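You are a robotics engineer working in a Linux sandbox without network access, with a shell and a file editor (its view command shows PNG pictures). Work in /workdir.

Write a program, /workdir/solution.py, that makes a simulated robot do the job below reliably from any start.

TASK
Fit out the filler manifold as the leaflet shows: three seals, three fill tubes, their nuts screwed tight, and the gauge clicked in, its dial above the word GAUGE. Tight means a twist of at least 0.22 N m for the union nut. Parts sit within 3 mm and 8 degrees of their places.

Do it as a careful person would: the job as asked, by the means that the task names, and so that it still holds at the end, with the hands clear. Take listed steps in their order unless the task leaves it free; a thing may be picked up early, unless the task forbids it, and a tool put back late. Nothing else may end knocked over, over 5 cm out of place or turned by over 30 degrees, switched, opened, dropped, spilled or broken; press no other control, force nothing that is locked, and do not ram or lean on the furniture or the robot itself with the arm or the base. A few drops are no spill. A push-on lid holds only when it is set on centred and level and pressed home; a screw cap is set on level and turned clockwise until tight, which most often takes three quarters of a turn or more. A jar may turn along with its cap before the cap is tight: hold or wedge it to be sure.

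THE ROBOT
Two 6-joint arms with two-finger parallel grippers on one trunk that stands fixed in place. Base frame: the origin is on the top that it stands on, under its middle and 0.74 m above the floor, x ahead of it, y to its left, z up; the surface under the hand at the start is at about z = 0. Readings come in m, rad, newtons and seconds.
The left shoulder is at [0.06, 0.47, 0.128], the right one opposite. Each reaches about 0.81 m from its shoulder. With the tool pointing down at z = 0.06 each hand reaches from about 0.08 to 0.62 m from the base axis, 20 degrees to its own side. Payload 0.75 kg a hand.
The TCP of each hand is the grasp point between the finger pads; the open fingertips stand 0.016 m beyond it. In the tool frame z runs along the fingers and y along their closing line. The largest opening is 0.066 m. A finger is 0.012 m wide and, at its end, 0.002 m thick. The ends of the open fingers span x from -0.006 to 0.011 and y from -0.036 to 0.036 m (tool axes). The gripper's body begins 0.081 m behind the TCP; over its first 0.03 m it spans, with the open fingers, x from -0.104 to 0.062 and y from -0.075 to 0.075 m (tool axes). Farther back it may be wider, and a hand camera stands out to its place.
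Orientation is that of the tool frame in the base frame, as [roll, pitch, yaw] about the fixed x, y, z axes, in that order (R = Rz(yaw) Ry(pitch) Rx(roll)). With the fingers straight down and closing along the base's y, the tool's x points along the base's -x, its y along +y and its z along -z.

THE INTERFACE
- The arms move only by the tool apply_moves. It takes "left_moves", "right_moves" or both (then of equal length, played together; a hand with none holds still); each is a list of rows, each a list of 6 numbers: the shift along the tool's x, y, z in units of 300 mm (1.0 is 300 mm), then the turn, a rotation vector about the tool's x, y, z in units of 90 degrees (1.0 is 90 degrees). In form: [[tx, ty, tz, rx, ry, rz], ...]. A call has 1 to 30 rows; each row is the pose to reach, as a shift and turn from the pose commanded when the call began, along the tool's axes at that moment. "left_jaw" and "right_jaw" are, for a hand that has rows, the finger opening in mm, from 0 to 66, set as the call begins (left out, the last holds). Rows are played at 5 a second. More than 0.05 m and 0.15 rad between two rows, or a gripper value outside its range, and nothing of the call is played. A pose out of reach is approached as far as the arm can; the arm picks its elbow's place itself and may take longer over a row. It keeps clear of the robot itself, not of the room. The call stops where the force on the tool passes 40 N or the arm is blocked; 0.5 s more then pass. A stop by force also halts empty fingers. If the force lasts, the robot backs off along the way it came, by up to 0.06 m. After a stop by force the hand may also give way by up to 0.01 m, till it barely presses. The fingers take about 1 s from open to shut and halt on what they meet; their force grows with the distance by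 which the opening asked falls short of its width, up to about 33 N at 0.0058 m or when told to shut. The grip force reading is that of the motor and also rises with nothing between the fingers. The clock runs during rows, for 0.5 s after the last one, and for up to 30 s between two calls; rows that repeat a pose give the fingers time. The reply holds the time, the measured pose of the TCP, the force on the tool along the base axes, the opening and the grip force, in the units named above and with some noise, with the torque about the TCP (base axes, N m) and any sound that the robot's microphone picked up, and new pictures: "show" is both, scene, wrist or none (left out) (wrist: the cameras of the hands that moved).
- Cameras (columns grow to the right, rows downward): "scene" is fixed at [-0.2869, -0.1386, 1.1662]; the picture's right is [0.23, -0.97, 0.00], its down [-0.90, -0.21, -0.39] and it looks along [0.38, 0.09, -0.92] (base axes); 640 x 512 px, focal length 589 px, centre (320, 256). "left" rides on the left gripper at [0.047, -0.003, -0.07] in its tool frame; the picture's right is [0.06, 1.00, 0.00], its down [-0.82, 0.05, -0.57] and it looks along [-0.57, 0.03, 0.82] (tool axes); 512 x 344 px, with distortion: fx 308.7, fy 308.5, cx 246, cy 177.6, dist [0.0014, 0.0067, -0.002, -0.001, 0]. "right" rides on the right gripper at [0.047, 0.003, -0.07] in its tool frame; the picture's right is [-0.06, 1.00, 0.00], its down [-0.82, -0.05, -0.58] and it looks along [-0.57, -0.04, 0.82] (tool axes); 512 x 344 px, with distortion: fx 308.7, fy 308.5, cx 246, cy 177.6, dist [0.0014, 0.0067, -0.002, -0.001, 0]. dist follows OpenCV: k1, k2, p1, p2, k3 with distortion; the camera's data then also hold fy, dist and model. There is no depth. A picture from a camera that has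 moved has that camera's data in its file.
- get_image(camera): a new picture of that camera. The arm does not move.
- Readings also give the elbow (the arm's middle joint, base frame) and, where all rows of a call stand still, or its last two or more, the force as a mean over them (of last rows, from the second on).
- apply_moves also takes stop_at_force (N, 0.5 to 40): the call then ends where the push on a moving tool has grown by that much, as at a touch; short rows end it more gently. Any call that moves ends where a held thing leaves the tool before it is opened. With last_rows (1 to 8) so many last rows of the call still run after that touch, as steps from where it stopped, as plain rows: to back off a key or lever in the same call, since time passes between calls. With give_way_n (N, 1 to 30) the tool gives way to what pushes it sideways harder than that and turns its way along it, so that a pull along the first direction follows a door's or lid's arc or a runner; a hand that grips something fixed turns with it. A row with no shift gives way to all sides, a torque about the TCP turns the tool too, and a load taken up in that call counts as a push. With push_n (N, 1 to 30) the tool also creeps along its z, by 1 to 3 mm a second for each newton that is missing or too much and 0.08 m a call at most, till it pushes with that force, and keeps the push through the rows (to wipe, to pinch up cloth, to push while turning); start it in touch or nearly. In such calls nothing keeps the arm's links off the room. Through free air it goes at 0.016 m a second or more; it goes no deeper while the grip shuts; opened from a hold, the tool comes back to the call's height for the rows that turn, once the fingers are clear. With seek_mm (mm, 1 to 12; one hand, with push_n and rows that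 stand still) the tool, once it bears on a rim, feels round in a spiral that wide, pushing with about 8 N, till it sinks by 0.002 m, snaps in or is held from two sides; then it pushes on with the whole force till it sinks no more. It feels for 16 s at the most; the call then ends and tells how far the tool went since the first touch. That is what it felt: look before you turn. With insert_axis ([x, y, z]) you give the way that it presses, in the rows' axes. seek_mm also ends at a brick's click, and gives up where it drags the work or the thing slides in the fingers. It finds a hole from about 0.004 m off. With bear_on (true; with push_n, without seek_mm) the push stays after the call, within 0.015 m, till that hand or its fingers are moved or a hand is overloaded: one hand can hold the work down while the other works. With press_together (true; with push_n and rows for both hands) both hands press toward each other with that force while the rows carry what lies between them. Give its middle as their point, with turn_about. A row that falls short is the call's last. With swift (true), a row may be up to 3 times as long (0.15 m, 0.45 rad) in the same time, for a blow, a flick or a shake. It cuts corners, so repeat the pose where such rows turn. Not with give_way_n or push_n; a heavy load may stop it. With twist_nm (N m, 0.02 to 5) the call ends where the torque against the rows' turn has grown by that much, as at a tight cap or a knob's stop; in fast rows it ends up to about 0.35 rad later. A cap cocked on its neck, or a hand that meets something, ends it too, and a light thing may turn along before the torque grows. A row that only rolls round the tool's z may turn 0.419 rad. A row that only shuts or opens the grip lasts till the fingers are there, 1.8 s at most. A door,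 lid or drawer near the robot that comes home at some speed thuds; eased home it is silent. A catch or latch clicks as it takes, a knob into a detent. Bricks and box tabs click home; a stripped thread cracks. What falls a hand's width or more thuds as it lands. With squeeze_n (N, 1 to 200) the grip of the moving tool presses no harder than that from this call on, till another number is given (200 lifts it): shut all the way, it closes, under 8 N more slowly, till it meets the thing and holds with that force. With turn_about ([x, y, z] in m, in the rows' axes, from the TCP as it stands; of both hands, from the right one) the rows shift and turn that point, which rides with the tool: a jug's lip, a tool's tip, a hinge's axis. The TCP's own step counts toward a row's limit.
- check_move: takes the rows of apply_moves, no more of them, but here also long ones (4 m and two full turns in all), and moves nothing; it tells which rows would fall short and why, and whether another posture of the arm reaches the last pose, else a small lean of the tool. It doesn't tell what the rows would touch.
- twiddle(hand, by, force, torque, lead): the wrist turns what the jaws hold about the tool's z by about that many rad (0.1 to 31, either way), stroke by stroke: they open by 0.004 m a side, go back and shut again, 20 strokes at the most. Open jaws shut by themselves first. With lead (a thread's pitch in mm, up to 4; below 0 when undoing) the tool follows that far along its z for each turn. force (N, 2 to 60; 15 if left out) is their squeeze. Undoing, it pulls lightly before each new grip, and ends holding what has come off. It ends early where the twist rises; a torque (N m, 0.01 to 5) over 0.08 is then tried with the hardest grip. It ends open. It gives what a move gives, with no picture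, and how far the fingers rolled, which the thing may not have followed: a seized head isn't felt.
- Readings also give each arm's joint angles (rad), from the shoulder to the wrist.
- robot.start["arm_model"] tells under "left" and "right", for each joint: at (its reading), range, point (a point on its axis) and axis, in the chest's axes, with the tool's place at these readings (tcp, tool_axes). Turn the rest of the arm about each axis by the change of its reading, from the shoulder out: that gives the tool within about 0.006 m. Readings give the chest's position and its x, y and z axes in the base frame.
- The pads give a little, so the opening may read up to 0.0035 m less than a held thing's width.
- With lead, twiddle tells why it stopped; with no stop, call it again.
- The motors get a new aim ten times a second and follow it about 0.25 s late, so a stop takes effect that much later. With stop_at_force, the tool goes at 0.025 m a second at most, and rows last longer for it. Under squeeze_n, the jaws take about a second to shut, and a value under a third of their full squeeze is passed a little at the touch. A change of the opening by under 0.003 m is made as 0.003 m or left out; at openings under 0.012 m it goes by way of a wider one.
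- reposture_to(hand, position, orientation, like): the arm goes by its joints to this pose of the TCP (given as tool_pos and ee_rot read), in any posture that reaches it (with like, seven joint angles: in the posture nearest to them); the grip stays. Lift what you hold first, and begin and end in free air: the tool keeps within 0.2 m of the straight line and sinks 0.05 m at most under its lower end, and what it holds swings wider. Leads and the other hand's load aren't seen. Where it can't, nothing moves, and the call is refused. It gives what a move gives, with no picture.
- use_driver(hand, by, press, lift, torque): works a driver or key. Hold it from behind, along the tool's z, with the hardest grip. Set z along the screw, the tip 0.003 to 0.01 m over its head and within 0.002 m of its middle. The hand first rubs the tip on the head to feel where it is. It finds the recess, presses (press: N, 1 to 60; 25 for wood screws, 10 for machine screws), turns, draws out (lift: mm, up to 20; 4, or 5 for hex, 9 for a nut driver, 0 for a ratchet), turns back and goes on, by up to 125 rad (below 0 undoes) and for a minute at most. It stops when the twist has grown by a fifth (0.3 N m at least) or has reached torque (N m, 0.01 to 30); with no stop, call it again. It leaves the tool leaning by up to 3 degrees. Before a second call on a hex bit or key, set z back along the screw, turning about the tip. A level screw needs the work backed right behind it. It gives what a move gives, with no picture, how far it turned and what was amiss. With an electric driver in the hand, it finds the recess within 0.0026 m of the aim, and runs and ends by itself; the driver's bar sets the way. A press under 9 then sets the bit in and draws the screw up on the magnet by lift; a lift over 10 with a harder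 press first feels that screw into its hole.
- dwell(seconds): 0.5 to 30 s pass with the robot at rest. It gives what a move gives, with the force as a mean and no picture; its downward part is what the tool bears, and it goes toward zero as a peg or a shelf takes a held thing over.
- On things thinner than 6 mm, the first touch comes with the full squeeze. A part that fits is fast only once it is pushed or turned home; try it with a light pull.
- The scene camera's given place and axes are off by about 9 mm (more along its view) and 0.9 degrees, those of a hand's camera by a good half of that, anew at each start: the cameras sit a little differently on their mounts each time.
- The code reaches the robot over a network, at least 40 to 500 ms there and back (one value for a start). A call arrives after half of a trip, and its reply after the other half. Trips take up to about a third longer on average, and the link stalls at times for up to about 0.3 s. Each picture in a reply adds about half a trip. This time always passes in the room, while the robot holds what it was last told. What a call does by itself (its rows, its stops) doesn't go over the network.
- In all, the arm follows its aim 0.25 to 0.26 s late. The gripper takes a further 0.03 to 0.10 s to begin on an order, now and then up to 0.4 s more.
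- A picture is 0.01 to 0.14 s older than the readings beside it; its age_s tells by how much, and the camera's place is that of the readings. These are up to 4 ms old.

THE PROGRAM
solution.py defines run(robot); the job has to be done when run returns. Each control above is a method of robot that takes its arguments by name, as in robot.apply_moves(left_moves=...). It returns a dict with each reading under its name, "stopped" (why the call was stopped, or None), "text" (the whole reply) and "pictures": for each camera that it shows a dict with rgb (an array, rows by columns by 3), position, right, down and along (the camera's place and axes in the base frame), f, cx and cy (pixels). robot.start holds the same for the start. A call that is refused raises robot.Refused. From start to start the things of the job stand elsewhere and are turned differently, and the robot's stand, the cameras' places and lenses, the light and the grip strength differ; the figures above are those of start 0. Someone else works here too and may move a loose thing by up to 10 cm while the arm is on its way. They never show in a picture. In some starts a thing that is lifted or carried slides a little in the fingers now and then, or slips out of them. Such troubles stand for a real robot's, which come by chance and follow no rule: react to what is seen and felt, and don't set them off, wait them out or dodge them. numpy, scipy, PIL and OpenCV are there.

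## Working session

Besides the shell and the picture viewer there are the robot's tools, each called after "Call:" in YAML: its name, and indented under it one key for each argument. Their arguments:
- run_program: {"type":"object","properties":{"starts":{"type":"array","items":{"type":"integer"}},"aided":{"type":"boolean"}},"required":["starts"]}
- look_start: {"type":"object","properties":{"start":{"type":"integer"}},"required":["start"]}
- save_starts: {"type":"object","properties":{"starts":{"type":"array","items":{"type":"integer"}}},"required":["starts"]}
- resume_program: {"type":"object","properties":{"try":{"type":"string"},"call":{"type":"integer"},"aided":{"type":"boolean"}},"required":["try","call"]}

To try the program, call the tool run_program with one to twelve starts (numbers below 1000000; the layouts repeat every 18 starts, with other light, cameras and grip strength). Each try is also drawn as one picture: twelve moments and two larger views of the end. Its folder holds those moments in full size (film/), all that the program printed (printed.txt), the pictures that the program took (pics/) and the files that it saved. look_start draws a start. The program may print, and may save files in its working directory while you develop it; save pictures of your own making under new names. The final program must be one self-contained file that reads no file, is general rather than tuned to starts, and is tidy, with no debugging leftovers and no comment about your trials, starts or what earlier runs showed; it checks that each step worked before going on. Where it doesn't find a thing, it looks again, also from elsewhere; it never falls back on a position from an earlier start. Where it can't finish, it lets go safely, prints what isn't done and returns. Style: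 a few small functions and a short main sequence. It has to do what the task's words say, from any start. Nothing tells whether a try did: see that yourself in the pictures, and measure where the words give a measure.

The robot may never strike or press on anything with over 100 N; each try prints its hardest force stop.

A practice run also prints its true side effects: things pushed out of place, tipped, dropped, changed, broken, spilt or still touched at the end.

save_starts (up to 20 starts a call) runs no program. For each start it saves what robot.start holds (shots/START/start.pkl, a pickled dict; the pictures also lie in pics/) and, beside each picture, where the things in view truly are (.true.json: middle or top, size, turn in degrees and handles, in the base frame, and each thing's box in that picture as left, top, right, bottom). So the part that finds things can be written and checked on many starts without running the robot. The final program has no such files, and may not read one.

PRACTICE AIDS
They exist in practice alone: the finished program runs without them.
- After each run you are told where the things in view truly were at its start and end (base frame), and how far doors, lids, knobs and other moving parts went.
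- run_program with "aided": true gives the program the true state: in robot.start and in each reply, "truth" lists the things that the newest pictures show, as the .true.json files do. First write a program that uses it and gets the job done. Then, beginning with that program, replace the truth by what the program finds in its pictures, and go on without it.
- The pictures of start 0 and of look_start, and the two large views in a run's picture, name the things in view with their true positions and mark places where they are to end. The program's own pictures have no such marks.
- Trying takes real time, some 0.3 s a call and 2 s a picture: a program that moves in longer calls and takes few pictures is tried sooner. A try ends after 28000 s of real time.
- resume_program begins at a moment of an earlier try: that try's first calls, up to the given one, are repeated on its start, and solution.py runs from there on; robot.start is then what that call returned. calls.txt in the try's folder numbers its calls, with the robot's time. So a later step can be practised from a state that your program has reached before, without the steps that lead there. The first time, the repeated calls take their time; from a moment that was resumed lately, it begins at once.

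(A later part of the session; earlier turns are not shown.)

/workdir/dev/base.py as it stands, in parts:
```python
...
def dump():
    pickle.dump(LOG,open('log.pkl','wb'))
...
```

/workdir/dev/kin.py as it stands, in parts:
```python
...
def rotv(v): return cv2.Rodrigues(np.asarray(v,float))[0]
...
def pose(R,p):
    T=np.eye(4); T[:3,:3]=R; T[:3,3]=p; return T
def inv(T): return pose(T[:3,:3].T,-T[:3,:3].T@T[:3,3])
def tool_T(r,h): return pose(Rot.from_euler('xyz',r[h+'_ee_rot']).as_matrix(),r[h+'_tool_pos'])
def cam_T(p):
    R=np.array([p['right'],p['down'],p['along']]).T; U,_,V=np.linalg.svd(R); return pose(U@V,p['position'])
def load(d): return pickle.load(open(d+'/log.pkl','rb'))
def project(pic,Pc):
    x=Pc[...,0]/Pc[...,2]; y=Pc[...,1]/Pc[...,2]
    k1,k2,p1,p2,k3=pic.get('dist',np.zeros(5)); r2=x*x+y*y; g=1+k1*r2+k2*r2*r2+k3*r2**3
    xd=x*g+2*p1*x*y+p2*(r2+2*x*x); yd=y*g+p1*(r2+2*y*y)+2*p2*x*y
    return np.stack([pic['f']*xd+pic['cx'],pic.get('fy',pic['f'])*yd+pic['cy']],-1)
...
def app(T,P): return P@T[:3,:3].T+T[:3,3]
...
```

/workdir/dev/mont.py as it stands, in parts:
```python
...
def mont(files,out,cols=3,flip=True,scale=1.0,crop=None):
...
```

View /workdir/v/m.png

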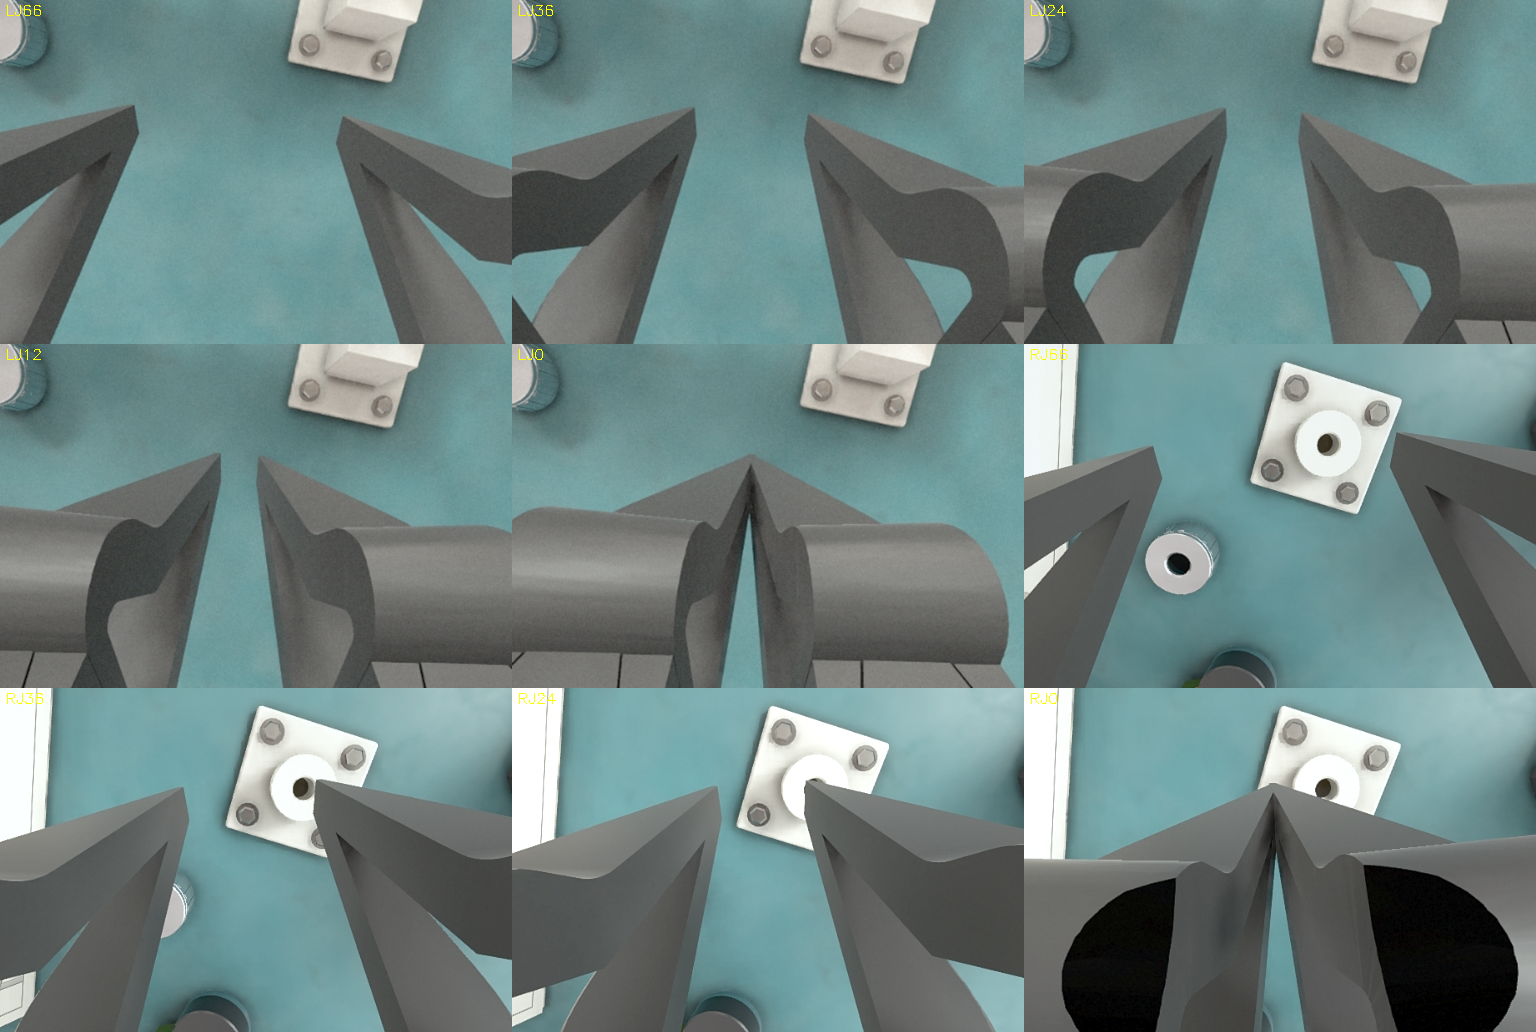

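```bash
cd /workdir; cat > dev/vis.py <<'EOF'
from kin import *
TEAL,RED,BLUE,BRASS,GREY=range(5)
MIX=np.array([[-1,.5,.5],[1,0,0],[0,-1,1],[1,0,-1],[.33,.34,.33]],np.float32)
def channels(pic):
    return [cv2.GaussianBlur(pic['rgb'].astype(np.float32)@m,(0,0),0.6) for m in MIX]
def sample(img,P):
    return cv2.remap(img,P[...,0].astype(np.float32),P[...,1].astype(np.float32),cv2.INTER_LINEAR,borderMode=cv2.BORDER_REPLICATE)
# edge rows: x y z tx ty tz channel ; the value is higher on the left of the tangent, seen from the camera
def seg(a,b,ch,n,trim=0.5):
    a=np.array(a,float);b=np.array(b,float); s=(np.arange(n)+trim)/(n-1+2*trim)
    t=(b-a)/np.linalg.norm(b-a)
    return np.c_[a+s[:,None]*(b-a),np.tile(t,(n,1)),np.full(n,ch)]
def ring(c,r,ch,n,sign=1):
    a=(np.arange(n)+.5)*2*np.pi/n; u=np.c_[np.cos(a),np.sin(a),0*a]
    return np.c_[np.array(c)+r*u,sign*np.c_[-u[:,1],u[:,0],0*a],np.full(n,ch)]
def flip(E):
    E=E.copy(); E[:,3:6]*=-1; return E
def image_edges(pic,T,E):
    P=app(T,E[:,:3]); P[:,2]=np.maximum(P[:,2],1e-3)
    uv=project(pic,P); t=project(pic,P+1e-4*E[:,3:6]@T[:3,:3].T)-uv
    t/=np.linalg.norm(t,axis=1)[:,None]+1e-12
    return uv,np.c_[t[:,1],-t[:,0]],P
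def search(chs,uv,n,ch,reach):
    s=np.arange(-reach-1,reach+1.01,0.5); t=np.c_[-n[:,1],n[:,0]]
    v=np.zeros((len(uv),len(s)),np.float32)
    for c in np.unique(ch).astype(int):
        m=ch==c; P=uv[m,None]+s[None,:,None]*n[m,None]
        v[m]=sum(sample(chs[c],P+k*t[m,None]) for k in(-1,0,1))/3
    g=(v[:,2:]-v[:,:-2]); s=s[1:-1]
    peak=(g[:,1:-1]>=g[:,2:])&(g[:,1:-1]>g[:,:-2])
    k=np.argmax(np.where(peak,g[:,1:-1],0)*np.exp(-0.5*(s[1:-1]/reach)**2),axis=1)+1; i=np.arange(len(uv))
    a,b,c=g[i,k-1],g[i,k],g[i,k+1]
    off=s[k]+0.25*(a-c)/np.minimum(a-2*b+c,-1e-3)
    return np.clip(off,-reach-1,reach+1),np.where(peak[i,k-1],b,0)
def inside(pic,uv,mask=None,m=4):
    h,w=pic['rgb'].shape[:2]
    ok=(uv[:,0]>m)&(uv[:,0]<w-1-m)&(uv[:,1]>m)&(uv[:,1]<h-1-m)
    if mask is not None: ok[ok]=mask[uv[ok,1].astype(int),uv[ok,0].astype(int)]==0
    return ok
def draw(pic,sets,scale=2,flipit=True):
    im=cv2.resize(pic['rgb'][:,:,::-1],None,fx=scale,fy=scale,interpolation=cv2.INTER_CUBIC)
    for uv,col in sets:
        for u in uv:
            if np.all(np.abs(u)<5000): cv2.circle(im,tuple(np.round(((u+.5)*scale-.5)*16).astype(int)),16,col,-1,cv2.LINE_AA,4)
    return im[::-1,::-1].copy() if flipit else im
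EOF
cat > dev/fing.py <<'EOF'
import sys; sys.path.insert(0,'dev')
from vis import *; from mont import mont
from scipy.optimize import least_squares
np.set_printoptions(precision=4,suppress=True,linewidth=150)
NOM={'left':None,'right':None}
sets=[]
for d in ['runs/004_start0','runs/004_start6','runs/004_start7']:
    L=dict(load(d))
    for h,c in (('left','L'),('right','R')):
        sets.append((h,[(L[c+'J%d'%j]['pictures'][h],L[c+'J%d'%j][h+'_grip_width'],inv(tool_T(L[c+'J%d'%j],h))@cam_T(L[c+'J%d'%j]['pictures'][h])) for j in (66,50,36,24,12)]))
def model(g,w,n=14):
    A,B,C,D=g.reshape(4,3)*1e-3; out=[]
    for s in (1,-1):
        f=lambda p:p*[1,s,1]+[0,s*w/2,0]
        E=np.vstack([seg(f(C),f(A),TEAL,n),seg(f(A),f(B),TEAL,5,1),seg(f(B),f(D),TEAL,n)])
        out.append(E if s==SG else flip(E))
    return np.vstack(out)
SG=int(sys.argv[1])
# manual points for start 6 (A,B,C-line,D-line), raw picture coordinates
man={('left',0):[(134,104),(139,132),(0,151),(51,343),(343,116),(336,143),(511,168),(400,343)],
     ('left',2):[(183,107),(184,134),(0,170),(124,343),(296,114),(292,140),(490,184),(336,343)],
     ('left',4):[(220,109),(221,137),(58,168),(176,343),(259,112),(257,138),(412,180),(284,343)]}
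S=sets[2][1]
def r0(x):
    A,B,C,D=x[:12].reshape(4,3)*1e-3; out=[]
    for (h,i),pts in man.items():
        pic,w,X=S[i]; T=inv(X@pose(rotv(x[12:15]),x[15:18]))
        for k,s in enumerate((-1,1)):
            f=lambda p:project(pic,app(T,p*[1,s,1]+[0,s*w/2,0])); P=np.array(pts[4*k:4*k+4])
            out+=list(f(A)-P[0])+list(f(B)-P[1])
            for a,b,p in((A,C,P[2]),(B,D,P[3])):
                t=f(b)-f(a); t/=np.linalg.norm(t); out.append(t[0]*(p-f(a))[1]-t[1]*(p-f(a))[0])
    return np.r_[out,x[12:15]/.005,x[15:18]/.003,x[8]+20,x[11]+20,(x[2]-16)/.5,(x[5]-16)/.5]
x=least_squares(r0,np.r_[6,0,16,-6,0,16,15,10,-20,-15,0,-20,np.zeros(6)]); print(x.x[:12].reshape(4,3),np.degrees(x.x[12:15]),x.x[15:]*1e3,np.std(x.fun))
EOF
python3 dev/fing.py 1
```

```text
[[  8.4943   0.1089  16.1181]
 [ -0.9442   0.0718  16.0297]
 [  9.198   32.8822 -19.9118]
 [-14.5152   3.7864 -20.0238]] [-0.0215 -1.3022  1.3776] [ 4.0228  3.5875 -4.7116] 2.1074322072087956
```

```bash
cd /workdir; cat >> dev/fing.py <<'EOF'
print(x.fun)
g=x.x[:12]
def fitset(S,g,d0=None):
    chs=[channels(p) for p,_,_ in S]
    def T(d,X): return inv(X@pose(rotv(d[:3]),d[3:]))
    d=np.zeros(6) if d0 is None else d0
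    for reach in (30,20,10,5,2.5,2.5):
        obs=[]
        for (p,w,X),c in zip(S,chs):
            E=model(g,w); uv,n,_=image_edges(p,T(d,S[0][2]),E); off,st=search(c,uv,n,E[:,6],reach)
            ok=inside(p,uv)&(st>3); obs.append((p,w,S[0][2],ok,uv+off[:,None]*n,n))
        def res(d,g=g):
            return np.concatenate([((project(p,app(T(d,X),model(g,w)[:,:3]))-m)*n).sum(1)[ok] for p,w,X,ok,m,n in obs])
        d=least_squares(lambda d:np.r_[res(d),d[:3]/.01,d[3:]/.005],d,loss='cauchy',f_scale=reach/5).x
    return d,res,obs
D=[None]*len(sets)
for it in range(3):
    F=[fitset(S,g,d) for (h,S),d in zip(sets,D)]
    def allres(x):
        d=x[12:].reshape(-1,6); g=x[:12]
        return np.r_[np.concatenate([f[1](dd,g) for f,dd in zip(F,d)]),(d[:,:3]/.01).ravel(),(d[:,3:]/.005).ravel(),g[8]+20,g[11]+20]
    o=least_squares(allres,np.r_[g,np.concatenate([f[0] for f in F])],loss='cauchy',f_scale=0.5,x_scale='jac'); g=o.x[:12]; D=list(o.x[12:].reshape(-1,6))
    print(g.reshape(4,3),np.median(abs(o.fun)))
for (h,S),d in zip(sets,D): print(h,np.degrees(d[:3]),d[3:]*1e3, S[0][2][:3,:3]@d[3:]*1e3)
ims=[]
for (h,S),d,f in zip(sets,D,F):
    for k in (0,4):
        p,w,X,ok,m,n=f[2][k]
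        ims.append(draw(p,[(project(p,app(inv(X@pose(rotv(d[:3]),d[3:])),model(g,w)[:,:3])),(0,0,255)),(m[ok],(0,255,0))],1,False))
mont(ims,'v/m.png',4,scale=0.9)
EOF
python3 dev/fing.py 1;python3 dev/fing.py -1
```

```text
[[  8.4943   0.1089  16.1181]
 [ -0.9442   0.0718  16.0297]
 [  9.198   32.8822 -19.9118]
 [-14.5152   3.7864 -20.0238]] [-0.0215 -1.3022  1.3776] [ 4.0228  3.5875 -4.7116] 2.1074322072087956
[-0.4727  3.5274 -0.2186  2.5253 -6.1752  2.1422 -0.9731 -2.5437  0.149  -3.113  -4.7404  1.5906 -0.8292  1.8494  0.8309  1.693  -3.2199 -0.8102
  0.2335 -1.8206  0.7215 -1.2934 -4.0907  1.4822  0.1859  1.4413 -0.1365  0.124   0.2895  1.8293 -0.7042 -0.4614 -0.2319  0.1131  1.5895  0.229
 -0.0751 -4.5457  4.8087  1.3409  1.1958 -1.5705  0.0882 -0.0238  0.2363  0.0593]
[[  8.0442  -0.3875   1.4922]
 [ -5.7795   0.473    8.407 ]
 [ -3.5185  45.622  -19.9993]
 [-15.5338   3.7177 -20.0038]] 0.11698746423204764
[[  2.3774  -0.4223  -4.8087]
 [ -8.8516   0.9786  -5.9071]
 [ 17.6263 -14.6698 -19.9771]
 [-12.7045   3.1558 -20.0119]] 0.12763798809680538
[[ 19.8961  -1.306  -13.2001]
 [ 11.2702  -1.9764 -14.6594]
 [ 22.4577  -2.5315 -20.1344]
 [ 12.1905  -0.1515 -19.914 ]] 0.08140413988667206
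left [ 0.0096 19.1589 -0.1507] [-25.8018   8.7267   3.2585] [-10.5605 -25.2075  -2.3583]
right [  0.0082 -11.195    0.0008] [ -0.2578 -15.9871   0.0643] [13.032   0.4931  9.251 ]
left [-0.  0. -0.] [0. 0. 0.] [-0.  0. -0.]
right [156.6017 -55.9244   0.009 ] [ 0.6946 -0.7801 98.2128] [-55.8315  -2.7072  80.7611]
left [-0.  0.  0.] [-0.  0. -0.] [-0. -0. -0.]
right [-0.0093 23.0722  0.0138] [-29.0528  -0.1933 -12.1246] [  8.8956 -28.5523  -9.8357]
[[  8.4943   0.1089  16.1181]
 [ -0.9442   0.0718  16.0297]
 [  9.198   32.8822 -19.9118]
 [-14.5152   3.7864 -20.0238]] [-0.0215 -1.3022  1.3776] [ 4.0228  3.5875 -4.7116] 2.1074322072087956
[-0.4727  3.5274 -0.2186  2.5253 -6.1752  2.1422 -0.9731 -2.5437  0.149  -3.113  -4.7404  1.5906 -0.8292  1.8494  0.8309  1.693  -3.2199 -0.8102
  0.2335 -1.8206  0.7215 -1.2934 -4.0907  1.4822  0.1859  1.4413 -0.1365  0.124   0.2895  1.8293 -0.7042 -0.4614 -0.2319  0.1131  1.5895  0.229
 -0.0751 -4.5457  4.8087  1.3409  1.1958 -1.5705  0.0882 -0.0238  0.2363  0.0593]
[[ 15.7542   0.0347  10.8929]
 [  5.6356  -0.1558  10.1477]
 [ 24.3074  20.8209 -33.9887]
 [ -5.6793   3.0008 -19.9362]] 0.1170592997013089
[[ 12.7474   0.0267  15.9462]
 [  2.5271  -0.1482  15.374 ]
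 [ 19.1987  17.7859 -20.0153]
 [-10.6697   3.5455 -20.0191]] 0.11582553762544956
[[ 15.6247   0.0195  11.5465]
 [  5.4164  -0.15    11.0118]
 [ 21.3032  15.6651 -20.0081]
 [ -6.1344   3.0819 -19.9969]] 0.11896885430818838
left [-0.1793  0.4672  0.1027] [ 5.3506 -5.1414  0.2384] [4.384  5.0941 3.1545]
right [ 0.1208 -0.2693 -0.1845] [ 0.0838 -0.0468 -8.4634] [ 4.8933  0.3965 -6.8946]
left [-0.078  -0.0064  0.3204] [  2.2357   0.8505 -12.1812] [  6.4411   1.848  -10.4499]
right [ 0.0061  0.0592 -0.1963] [-0.2569  1.2636  1.2342] [-1.7249 -0.3622  0.2819]
left [ 0.5026  0.2575 -0.0297] [-1.5497  0.2593  4.4822] [-2.8809 -1.3814  3.5144]
right [-0.0787 -0.1265 -0.0801] [ 5.561  -4.5894 -4.9242] [ 6.2351  5.9543 -1.3799]
```

Call:
save_starts:
  starts: [18,19,20,21,22,23,24,25,26,27,28,29,30,31,32,33,34,35,36,37]

```text
shots/18: start.pkl, pics/000_scene.true.json, pics/000_right.true.json, pics/000_left.true.json
shots/19: start.pkl, pics/000_scene.true.json, pics/000_right.true.json, pics/000_left.true.json
shots/20: start.pkl, pics/000_scene.true.json, pics/000_right.true.json, pics/000_left.true.json
shots/21: start.pkl, pics/000_scene.true.json, pics/000_right.true.json, pics/000_left.true.json
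shots/22: start.pkl, pics/000_scene.true.json, pics/000_right.true.json, pics/000_left.true.json
shots/23: start.pkl, pics/000_scene.true.json, pics/000_right.true.json, pics/000_left.true.json
shots/24: start.pkl, pics/000_scene.true.json, pics/000_right.true.json, pics/000_left.true.json
shots/25: start.pkl, pics/000_scene.true.json, pics/000_right.true.json, pics/000_left.true.json
shots/26: start.pkl, pics/000_scene.true.json, pics/000_right.true.json, pics/000_left.true.json
shots/27: start.pkl, pics/000_scene.true.json, pics/000_right.true.json, pics/000_left.true.json
shots/28: start.pkl, pics/000_scene.true.json, pics/000_right.true.json, pics/000_left.true.json
shots/29: start.pkl, pics/000_scene.true.json, pics/000_right.true.json, pics/000_left.true.json
shots/30: start.pkl, pics/000_scene.true.json, pics/000_right.true.json, pics/000_left.true.json
shots/31: start.pkl, pics/000_scene.true.json, pics/000_right.true.json, pics/000_left.true.json
shots/32: start.pkl, pics/000_scene.true.json, pics/000_right.true.json, pics/000_left.true.json
shots/33: start.pkl, pics/000_scene.true.json, pics/000_right.true.json, pics/000_left.true.json
shots/34: start.pkl, pics/000_scene.true.json, pics/000_right.true.json, pics/000_left.true.json
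shots/35: start.pkl, pics/000_scene.true.json, pics/000_right.true.json, pics/000_left.true.json
shots/36: start.pkl, pics/000_scene.true.json, pics/000_right.true.json, pics/000_left.true.json
shots/37: start.pkl, pics/000_scene.true.json, pics/000_right.true.json, pics/000_left.true.json
```

Call:
save_starts:
  starts: [38,39,40,41,42,43,44,45,46,47,48,49,50,51,52,53]

```text
shots/38: start.pkl, pics/000_scene.true.json, pics/000_right.true.json, pics/000_left.true.json
shots/39: start.pkl, pics/000_scene.true.json, pics/000_right.true.json, pics/000_left.true.json
shots/40: start.pkl, pics/000_scene.true.json, pics/000_right.true.json, pics/000_left.true.json
shots/41: start.pkl, pics/000_scene.true.json, pics/000_right.true.json, pics/000_left.true.json
shots/42: start.pkl, pics/000_scene.true.json, pics/000_right.true.json, pics/000_left.true.json
shots/43: start.pkl, pics/000_scene.true.json, pics/000_right.true.json, pics/000_left.true.json
shots/44: start.pkl, pics/000_scene.true.json, pics/000_right.true.json, pics/000_left.true.json
shots/45: start.pkl, pics/000_scene.true.json, pics/000_right.true.json, pics/000_left.true.json
shots/46: start.pkl, pics/000_scene.true.json, pics/000_right.true.json, pics/000_left.true.json
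shots/47: start.pkl, pics/000_scene.true.json, pics/000_right.true.json, pics/000_left.true.json
shots/48: start.pkl, pics/000_scene.true.json, pics/000_right.true.json, pics/000_left.true.json
shots/49: start.pkl, pics/000_scene.true.json, pics/000_right.true.json, pics/000_left.true.json
shots/50: start.pkl, pics/000_scene.true.json, pics/000_right.true.json, pics/000_left.true.json
shots/51: start.pkl, pics/000_scene.true.json, pics/000_right.true.json, pics/000_left.true.json
shots/52: start.pkl, pics/000_scene.true.json, pics/000_right.true.json, pics/000_left.true.json
shots/53: start.pkl, pics/000_scene.true.json, pics/000_right.true.json, pics/000_left.true.json
```

```bash
cd /workdir; python3 -c "
import json,pickle
for s in [0,18,36,9,27,45,8,26,44]:
    T={}
    for c in ['scene','left','right']:
        for t in json.load(open(f'shots/{s}/pics/000_{c}.true.json'))['things']:
            T[(t['name'],tuple(t['centre']))]=t
    d=pickle.load(open(f'shots/{s}/start.pkl','rb'))
    print(s,'L',d['left_tool_pos'],'R',d['right_tool_pos'],d['pictures']['scene']['position'],[(k[0][:5],k[1][:2]) for k in T if k[0] in ('tube seal','pressure gauge')])
"
cat > dev/fing2.py <<'EOF'
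import sys; sys.path.insert(0,'dev')
from vis import *; from mont import mont
from scipy.optimize import least_squares
np.set_printoptions(precision=2,suppress=True,linewidth=150)
g=np.array([[12.7474,0.0267,15.9462],[2.5271,-0.1482,15.374],[19.1987,17.7859,-20.0153],[-10.6697,3.5455,-20.0191]])
def model(g,w,n=14,ch=GREY):
    A,B,C,D=g.reshape(4,3)*1e-3; out=[]
    for s in (1,-1):
        f=lambda p:p*[1,s,1]+[0,s*w/2,0]
        E=np.vstack([seg(f(C),f(A),ch,n),seg(f(A),f(B),ch,5,1),seg(f(B),f(D),ch,n)])
        out.append(E if s==-1 else flip(E))
    return np.vstack(out)
out={'left':[],'right':[]}
for s in range(54):
  r=pickle.load(open(f'shots/{s}/start.pkl','rb'))
  for h in out:
    p=r['pictures'][h]; X=inv(tool_T(r,h))@cam_T(p); c=channels(p); E=model(g,r[h+'_grip_width'])
    im=cv2.GaussianBlur(np.log(c[GREY]+20),(0,0),2); gx=cv2.Sobel(im,-1,1,0)/8; gy=cv2.Sobel(im,-1,0,1)/8
    G=np.stack(np.meshgrid(*[np.arange(-18,18.1,1.)*1e-3]*2,np.arange(-18,18.1,2.)*1e-3),-1).reshape(-1,3)
    uv,n,P=image_edges(p,inv(X),E)
    sc=[]
    for Gc in np.array_split(G,2):
        U=project(p,P[None]-Gc[:,None]); sc.append(np.clip(sample(gx,U)*n[:,0]+sample(gy,U)*n[:,1],0,0.02).sum(1))
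    d=np.r_[0,0,0,G[np.argmax(np.concatenate(sc))]]
    T=lambda d:inv(X@pose(rotv(d[:3]),d[3:]))
    for reach in (5,3,2.5):
        uv,n,_=image_edges(p,T(d),E); off,st=search(c,uv,n,E[:,6],reach); ok=inside(p,uv)&(st>3); m=uv+off[:,None]*n
        o=least_squares(lambda d:np.r_[((project(p,app(T(d),E[:,:3]))-m)*n).sum(1)[ok],d[:3]/.02],d,loss='cauchy',f_scale=0.7); d=o.x
    if np.median(abs(o.fun))<0.3 and ok.sum()>45: out[h].append(np.r_[np.degrees(X[:3,:3]@d[:3]),X[:3,:3]@d[3:]*1e3])
for h in out:
    a=np.array(out[h]); print(h,len(a),a.mean(0),a.std(0),a.min(0),a.max(0))
EOF
python3 dev/fing2.py
```

```text
0 L [0.3007, 0.4702, 0.3329] R [0.2976, -0.3992, 0.3379] [-0.2869 -0.1386  1.1662] [('tube ', (0.374, -0.033)), ('tube ', (0.085, -0.097)), ('tube ', (0.102, -0.197)), ('press', (0.275, -0.48))]
18 L [0.3009, 0.47, 0.3247] R [0.2963, -0.4206, 0.3563] [-0.4967 -0.654   0.7792] [('tube ', (0.085, -0.097)), ('tube ', (0.102, -0.197)), ('press', (0.275, -0.48))]
36 L [0.397, 0.4701, 0.2866] R [0.3028, -0.349, 0.2925] [-0.2878 -0.0572  1.1675] [('tube ', (0.374, -0.033)), ('tube ', (0.085, -0.097)), ('tube ', (0.102, -0.197)), ('press', (0.275, -0.48))]
9 L [0.2716, 0.0984, 0.291] R [0.3164, -0.1565, 0.2911] [-0.3828  0.0934  1.4041] [('tube ', (0.156, 0.101)), ('tube ', (0.174, 0.224)), ('tube ', (0.165, 0.039)), ('press', (-0.124, -0.131))]
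27 L [0.2822, 0.0614, 0.2908] R [0.3061, -0.1756, 0.2912] [-0.3947  0.0381  1.4105] [('tube ', (0.156, 0.101)), ('tube ', (0.174, 0.224)), ('tube ', (0.165, 0.039)), ('press', (-0.124, -0.131))]
45 L [0.2766, 0.0837, 0.2913] R [0.3118, -0.166, 0.2911] [-0.221  -0.0084  1.0994] [('tube ', (0.156, 0.101)), ('tube ', (0.174, 0.224)), ('tube ', (0.165, 0.039)), ('press', (-0.124, -0.131))]
8 L [0.2805, 0.0654, 0.2905] R [0.3072, -0.1745, 0.2914] [-0.107  -0.3406  1.1156] [('tube ', (0.311, 0.097)), ('tube ', (0.381, 0.287)), ('tube ', (0.11, -0.081))]
26 L [0.2715, 0.0969, 0.2906] R [0.2912, -0.2004, 0.2918] [-0.1986 -0.2418  1.476 ] [('tube ', (0.311, 0.097)), ('tube ', (0.381, 0.287)), ('tube ', (0.11, -0.081)), ('press', (0.24, -0.473))]
44 L [0.2762, 0.0823, 0.2908] R [0.2972, -0.1912, 0.2921] [-0.4886  0.7892  0.938 ] [('tube ', (0.311, 0.097)), ('tube ', (0.381, 0.287)), ('tube ', (0.11, -0.081)), ('press', (0.24, -0.473))]
left 54 [-0.24  0.18 -0.18  3.98 -0.32  0.35] [0.27 0.31 0.28 4.94 2.74 4.88] [-0.96 -0.34 -0.94 -5.6  -4.46 -9.92] [ 0.35  0.8   0.36 13.18  6.55  9.59]
right 54 [ 0.24  0.27  0.14  3.5   0.84 -0.52] [0.29 0.29 0.3  4.15 3.08 4.61] [ -0.3   -0.3   -0.53 -10.05  -5.82 -13.38] [ 1.18  0.97  0.79 11.43  8.69  9.55]
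```

```bash
cd /workdir; cat >> dev/vis.py <<'EOF'
FINGER=np.array([[8.7,0,15.9],[-1.5,-0.15,15.3],[15.3,17.8,-20],[-14.6,3.55,-20.15]])*1e-3
def finger_edges(w,ch=TEAL,n=14):
    out=[]
    for s in (1,-1):
        A,B,C,D=FINGER*[1,s,1]+[0,s*w/2,0]
        E=np.vstack([seg(C,A,ch,n),seg(A,B,ch,5,1),seg(B,D,ch,n)])
        out.append(E if s==-1 else flip(E))
    return np.vstack(out)
def finger_mask(pic,X,w,grow=4):
    m=np.zeros(pic['rgb'].shape[:2],np.uint8); q=dict(pic,dist=np.zeros(5))
    for s in (1,-1):
        A,B,C,D=FINGER*[1,s,1]+[0,s*w/2,0]; D2=B+2*(D-B); out=np.array([0,s*0.2,0])
        uv=project(q,app(inv(X),np.array([B,A,C,C+out,D2+out,D2])))
        cv2.fillPoly(m,[np.round(uv).astype(np.int32)],1)
    return cv2.dilate(m,np.ones((2*grow+1,)*2,np.uint8))
from scipy.optimize import least_squares
def hand_eye(S):
    X=S[0][2]; p,w,_=S[0]; chs=[channels(p) for p,_,_ in S]
    G=np.stack(np.meshgrid(*[np.arange(-18,18.1,1.)*1e-3]*2,np.arange(-18,18.1,2.)*1e-3),-1).reshape(-1,3); sc=0
    for (p,w,_),c in zip(S[:2],chs):
        im=cv2.GaussianBlur(c[TEAL],(0,0),2); gx=cv2.Sobel(im,-1,1,0)/8; gy=cv2.Sobel(im,-1,0,1)/8
        uv,n,P=image_edges(p,inv(X),finger_edges(w)); U=project(p,P[None]-G[:,None])
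        sc=sc+np.clip(sample(gx,U)*n[:,0]+sample(gy,U)*n[:,1],0,3).sum(1)
    d=np.r_[0,0,0,G[np.argmax(sc)]]
    T=lambda d:inv(X@pose(rotv(d[:3]),d[3:]))
    for reach in (5,3,2.5):
        obs=[]
        for (p,w,_),c in zip(S,chs):
            E=finger_edges(w); uv,n,_=image_edges(p,T(d),E); off,st=search(c,uv,n,E[:,6],reach); ok=inside(p,uv)&(st>3); obs.append((p,E[ok,:3],(uv+off[:,None]*n)[ok],n[ok]))
        o=least_squares(lambda d:np.r_[np.concatenate([((project(p,app(T(d),P))-m)*n).sum(1) for p,P,m,n in obs]),d[:3]/.02],d,loss='cauchy',f_scale=0.7); d=o.x
    return inv(T(d)),pose(rotv(d[:3]),d[3:])
EOF
cat > dev/man.py <<'EOF'
import sys; sys.path.insert(0,'dev')
from vis import *; from mont import mont
np.set_printoptions(precision=2,suppress=True,linewidth=170)
G0=dict(bw=25,by0=-176,by1=137,bz=137,bz0=112,pw=50,py0=-188,py1=152,pz=8,sp=77,sy=-146,sz=161,sr=10,shr=4.5,shz=160,hr=6.5,hz=148,lz=124.5,lh=6,lw=17,lwg=17)
def model(G,eye):
    g={k:v*1e-3 for k,v in G.items()}; out=[]; tags=[]
    def add(E,t): out.append(E); tags.extend([t]*len(E))
    def rect(w,y0,y1,z,t,n):
        c=[(-w,y0,z),(w,y0,z),(w,y1,z),(-w,y1,z)]
        for i in range(4): add(seg(c[i],c[(i+1)%4],RED,n[i%2]),t+str(i))
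    rect(g['bw'],g['by0'],g['by1'],g['bz'],'b',(8,40))
    rect(g['pw'],g['py0'],g['py1'],g['pz'],'p',(10,30))
    add(flip(seg((-g['bw'],g['by1'],g['bz0']),(-g['bw'],g['by0'],g['bz0']),RED,30)),'f')
    for y,w in ((g['sp'],g['lw']),(0,g['lw']),(-g['sp'],g['lw']),(g['sy'],g['lwg'])):
        x=-g['bw']; c=[(x,y+w,g['lz']-g['lh']),(x,y-w,g['lz']-g['lh']),(x,y-w,g['lz']+g['lh']),(x,y+w,g['lz']+g['lh'])]
        for i in range(4): add(seg(c[i],c[(i+1)%4],RED,(4,2)[i%2],1),'l')
    for y in (g['sp'],0,-g['sp']): add(ring((0,y,g['hz']),g['hr'],GREY,12,-1),'h')
    add(ring((0,g['sy'],g['shz']),g['shr'],BRASS,12,-1),'sh')
    add(ring((0,g['sy'],g['sz']),g['sr'],BRASS,24),'s')
    return np.vstack(out),np.array(tags)
def visible(G,eye,E,tags):
    g={k:v*1e-3 for k,v in G.items()}; P=E[:,:3]; d=eye-P; ok=np.ones(len(E),bool)
    lo=np.array([-g['bw']-.002,g['by0']-.002,g['bz0']]); hi=np.array([g['bw']+.002,g['by1']+.022,g['bz']])
    t0=(lo-P)/d; t1=(hi-P)/d
    hit=np.minimum(t0,t1).max(1)<np.maximum(t0,t1).min(1)
    ok&=~(hit&(P[:,2]<0.05))
    for y,r,z in [(g['sp'],.017,.152),(0,.017,.152),(-g['sp'],.017,.152),(g['sy'],.012,.163)]:
        for zz in np.linspace(g['bz']+.002,z,4):
            c=P+d*((zz-P[:,2])/d[:,2])[:,None]; ok&=~((np.hypot(c[:,0],c[:,1]-y)<r)&(P[:,2]<g['bz']+1e-4))
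    front=(-g['bw']-eye[0])/np.linalg.norm(d,axis=1)
    ok&=~(((tags=='l')|(tags=='f'))&(front<0.25))
    ok&=~((tags=='s')&((d[:,0]*P[:,0]+d[:,1]*(P[:,1]-g['sy']))>0))
    return ok
def coarse(p,c,T,E,mask,span,rolls):
    im=cv2.GaussianBlur(np.log(c[RED]+20),(0,0),2); gx=cv2.Sobel(im,-1,1,0)/8*(1-mask); gy=cv2.Sobel(im,-1,0,1)/8*(1-mask)
    S=np.stack(np.meshgrid(*[np.arange(-span,span+.1,2.5)]*2),-1).reshape(-1,2); best=(-1,T)
    for a in rolls:
        Ta=pose(rotv([0,0,np.radians(a)]),np.zeros(3))@T; uv,n,P=image_edges(p,Ta,E); ok=inside(p,uv); uv=uv[ok]; n=n[ok]
        U=uv[None]+S[:,None]; sc=np.clip(sample(gx,U)*n[:,0]+sample(gy,U)*n[:,1],0,0.04).sum(1); k=np.argmax(sc)
        if sc[k]>best[0]: best=(sc[k],pose(rotv([-S[k,1]/p['f'],S[k,0]/p['f'],0]),np.zeros(3))@Ta)
    return best[1]
def fitview(v,G,reaches):
    p=v['p']; T=v['T']; c=channels(p)
    for reach in reaches:
        eye=inv(T)[:3,3]; E,tags=model(G,eye); uv,n,P=image_edges(p,T,E); off,st=search(c,uv,n,E[:,6],reach)
        vis=inside(p,uv,v['mask'])&visible(G,eye,E,tags)&(P[:,2]>0.03); ok=vis&(st>5); m=uv+off[:,None]*n
        o=least_squares(lambda d:np.r_[((project(p,app(pose(rotv(d[:3]),d[3:])@T,E[ok,:3]))-m[ok])*n[ok]).sum(1),d[:3]/.1,d[3:]/.03],np.zeros(6),loss='cauchy',f_scale=reach/5,x_scale=[1,1,1,.2,.2,.2])
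        T=pose(rotv(o.x[:3]),o.x[3:])@T
    v.update(T=T,ok=ok,m=m,n=n,vis=vis,tags=tags,score=(abs(o.fun[:-6])<0.8).sum()/max(1,vis.sum()))
if __name__=='__main__':
    V=[]
    for d in ['runs/004_start0','runs/004_start6','runs/004_start7']:
        L=dict(load(d))
        for h,c in (('left','L'),('right','R')):
            X,dX=hand_eye([(L[c+'J%d'%j]['pictures'][h],L[c+'J%d'%j][h+'_grip_width'],inv(tool_T(L[c+'J%d'%j],h))@cam_T(L[c+'J%d'%j]['pictures'][h])) for j in (66,36,24,12)])
            for t,r in L.items():
                if t[:1]==c and t[1]!='J':
                    p=r['pictures'][h]; v=dict(run=d,tag=t,h=h,p=p,r=r,X=X,mask=finger_mask(p,X,0.066),T=inv(cam_T(p)@dX)@pose(np.eye(3),[0.21,-0.01,0]))
                    eye=inv(v['T'])[:3,3]; E,tags=model(G0,eye); E=E[visible(G0,eye,E,tags)]
                    v['T']=coarse(p,channels(p),v['T'],E,v['mask'],45,np.arange(-5,5.1,1.)); fitview(v,G0,(14,10,6,4)); V.append(v)
    print(np.array([v['score'] for v in V]))
    pickle.dump(V,open('dev/V.pkl','wb'))
    ims=[draw(v['p'],[(project(v['p'],app(v['T'],model(G0,0)[0][v['vis'],:3])),(0,0,255)),(v['m'][v['ok']],(0,255,0))],1) for v in V[::12]]
    mont(ims,'v/m.png',4,scale=0.9)
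EOF
time python3 dev/man.py
```

```text
[0.66 0.74 0.49 0.8  0.68 0.67 0.51 0.71 0.72 0.76 0.64 0.8  0.73 0.7  0.71 0.7  0.59 0.8  0.51 0.84 0.73 0.71 0.8  0.76 0.8  0.69 0.61 0.75 0.83 0.69 0.79 0.78 0.87
 0.6  0.5  0.76 0.75 0.57 0.78 0.49 0.65 0.4  0.64 0.61 0.46 0.82 0.58 0.76 0.48 0.78 0.64 0.68 0.57 0.74 0.76 0.77 0.51 0.81 0.54 0.66 0.72 0.6  0.72 0.6  0.53 0.84
 0.67 0.67 0.83 0.64 0.72 0.32 0.89 0.68 0.78 0.76 0.78 0.75 0.8  0.52 0.47 0.74 0.73 0.64 0.73 0.36 0.59 0.53 0.62 0.46 0.4  0.88 0.59 0.68 0.53 0.79 0.74 0.61 0.55
 0.73 0.75 0.74 0.55 0.79 0.68 0.65 0.51 0.68 0.62 0.51 0.56 0.83 0.73 0.56 0.8  0.69 0.76 0.55 0.71 0.7  0.84 0.77 0.8  0.77 0.87 0.6  0.47 0.78 0.7  0.63 0.71 0.59
 0.66 0.55 0.64 0.59 0.43 0.79]
real	0m12.490s
user	0m12.820s
sys	0m1.328s
```

View /workdir/v/m.png

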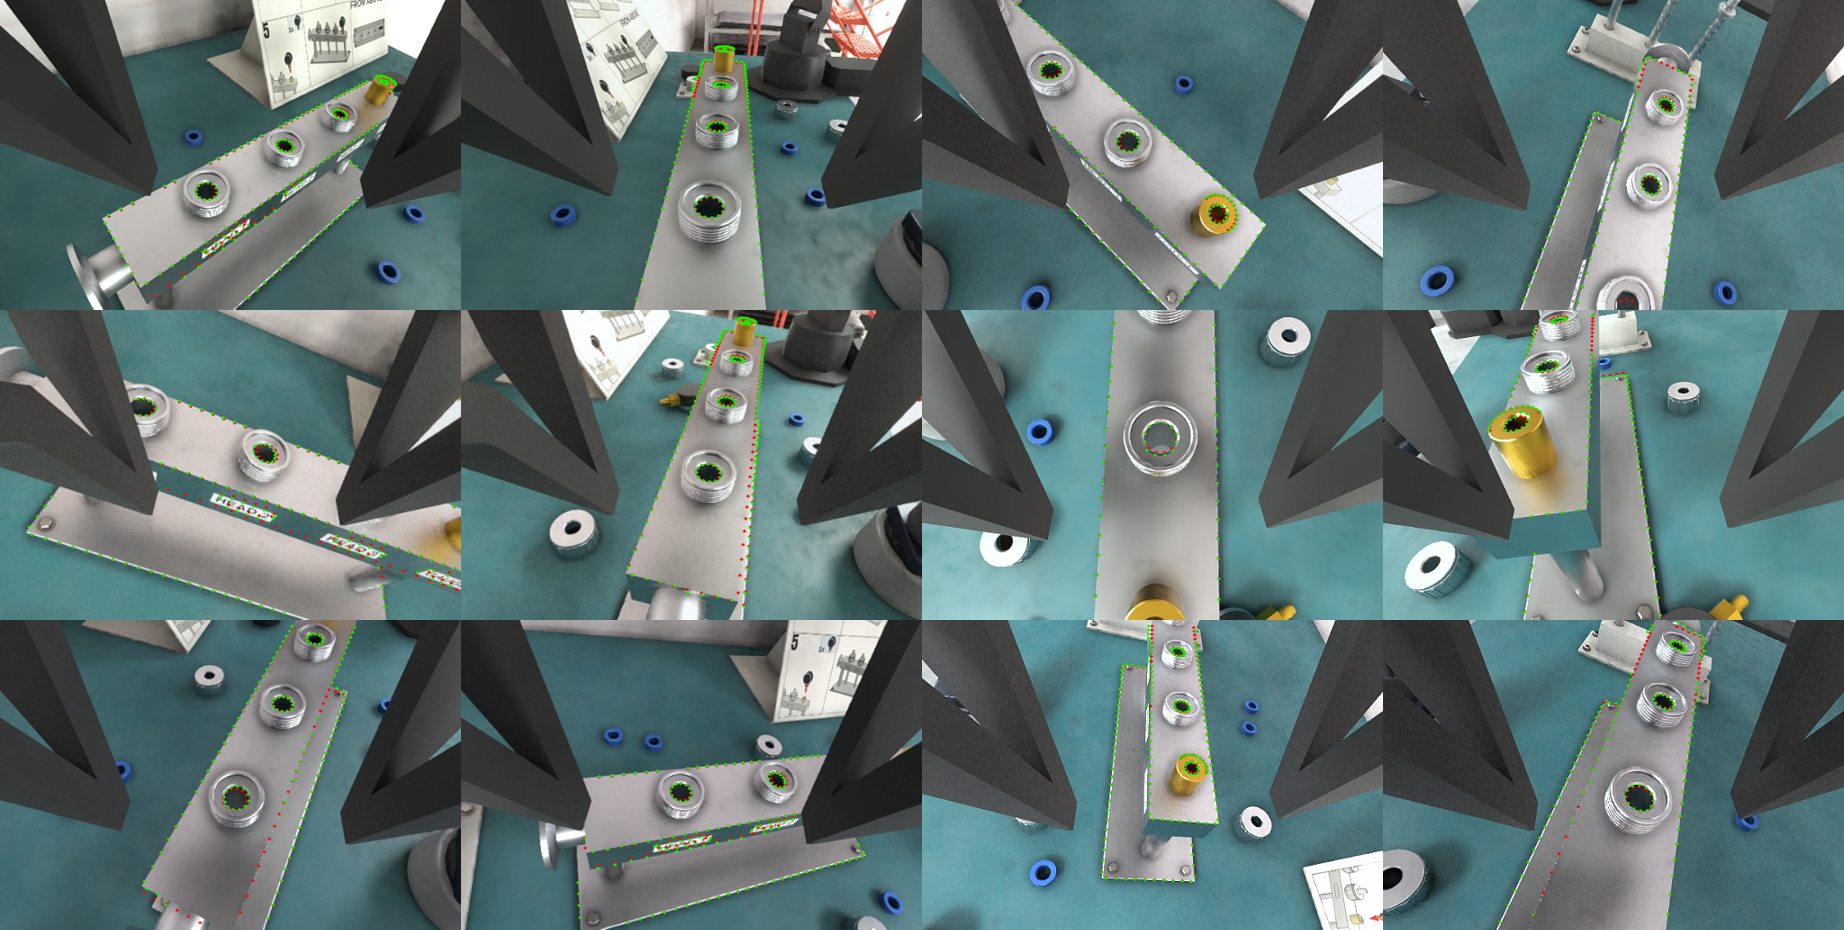

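```bash
cd /workdir; cat > dev/man2.py <<'EOF'
import sys; sys.path.insert(0,'dev')
import man
from man import *
from scipy.sparse import lil_matrix
V=pickle.load(open('dev/V.pkl','rb'))
G=dict(G0,mx=210,my=-10,nr=19.3,nz=24,bfx=0,pzf=8)
base_model=man.model; base_vis=man.visible
def mk(v):
    nuts=[t['centre'] for t in pickle.load(open(f"shots/{v['run'].split('start')[1]}/start.pkl",'rb')).get('truth',[])]
import json
def nuts(run):
    s=run.split('start')[1]; return [t['centre'] for t in json.load(open(f'shots/{s}/pics/000_scene.true.json'))['things'] if t['name']=='union nut']
NU={r:nuts(r) for r in {v['run'] for v in V}}
cur=[None]
def model2(G,eye):
    E,tags=base_model(G,eye); N=[ring((c[0]-G['mx']*1e-3,c[1]-G['my']*1e-3,G['nz']*1e-3),G['nr']*1e-3,RED,16) for c in cur[0]]
    return np.vstack([E]+N),np.r_[tags,['n']*48]
man.model=model2
keys=[k for k in G if k not in('nz','bfx','pzf')]
for it,reach in enumerate((8,5,3,2.5,2.5)):
    for v in V: cur[0]=NU[v['run']]; fitview(v,G,(reach,reach))
    # Gauss-Newton with the poses eliminated
    for inner in range(3):
        H=np.zeros((len(keys),)*2); b=np.zeros(len(keys)); st=[]; allr={}
        Ms={}
        for run in NU:
            cur[0]=NU[run]; E0=model2(G,0)[0][:,:3]; Ms[run]=(E0,[model2(dict(G,**{k:G[k]+.01}),0)[0][:,:3] for k in keys])
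        for v in V:
            ok=v['ok']; E0,Es=Ms[v['run']]; f=lambda T,P:((project(v['p'],app(T,P[ok]))-v['m'][ok])*v['n'][ok]).sum(1)
            r=f(v['T'],E0); Jg=np.array([(f(v['T'],E)-r)/.01 for E in Es]).T
            Jp=np.array([(f(pose(rotv(d[:3]),d[3:])@v['T'],E0)-r)/1e-5 for d in np.eye(6)*1e-5]).T
            w=1/(1+(r/(reach/6))**2); A=Jp.T@(w[:,None]*Jp)+np.eye(6)*100; B=Jp.T@(w[:,None]*Jg); Ai=np.linalg.inv(A)
            H+=Jg.T@(w[:,None]*Jg)-B.T@Ai@B; bp=Jp.T@(w*r); b+=Jg.T@(w*r)-B.T@Ai@bp; st.append((Ai,B,bp))
            for t,x in zip(v['tags'][ok],r): allr.setdefault(t,[]).append(x)
        dg=-np.linalg.solve(H+np.eye(len(keys))*1e-3,b)
        for k,x in zip(keys,dg): G[k]+=x
        for v,(Ai,B,bp) in zip(V,st):
            d=-Ai@(bp+B@dg); v['T']=pose(rotv(d[:3]),d[3:])@v['T']
print({k:round(float(x),2) for k,x in G.items()}); print({str(t):(len(x),round(np.median(x),2),round(np.median(np.abs(x)),2)) for t,x in allr.items()})
print(np.sort([v['score'] for v in V])[::10])
pickle.dump((G,V),open('dev/V2.pkl','wb'))
EOF
time python3 dev/man2.py | sed 's/np.float64//g'
```

```text
{'bw': 25.07, 'by0': -174.96, 'by1': 134.95, 'bz': 137.46, 'bz0': 105.75, 'pw': 49.86, 'py0': -189.59, 'py1': 149.57, 'pz': 7.38, 'sp': 74.97, 'sy': -144.91, 'sz': 160.11, 'sr': 10.8, 'shr': 4.82, 'shz': 159.24, 'hr': 6.79, 'hz': 147.26, 'lz': 121.02, 'lh': 5.76, 'lw': 20.14, 'lwg': 18.08, 'mx': 210.0, 'my': -9.97, 'nr': 19.41, 'nz': 24.0, 'bfx': 0.0, 'pzf': 8.0}
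{'b0': (295, (0.02), (0.09)), 'b1': (3547, (0.01), (0.06)), 'b2': (338, (-0.01), (0.1)), 'b3': (3173, (-0.02), (0.11)), 'p0': (251, (0.02), (0.17)), 'p3': (2558, (0.01), (0.08)), 'f': (398, (0.02), (0.07)), 'l': (750, (0.01), (0.1)), 'h': (3878, (0.04), (0.23)), 'sh': (695, (0.16), (0.38)), 's': (798, (0.0), (0.14)), 'n': (1863, (0.02), (0.15)), 'p2': (253, (-0.01), (0.11)), 'p1': (303, (0.01), (0.1))}
[0.29 0.72 0.79 0.81 0.84 0.86 0.88 0.9  0.91 0.93 0.94 0.95 0.96 0.98]
real	0m13.077s
user	0m12.620s
sys	0m0.653s
```

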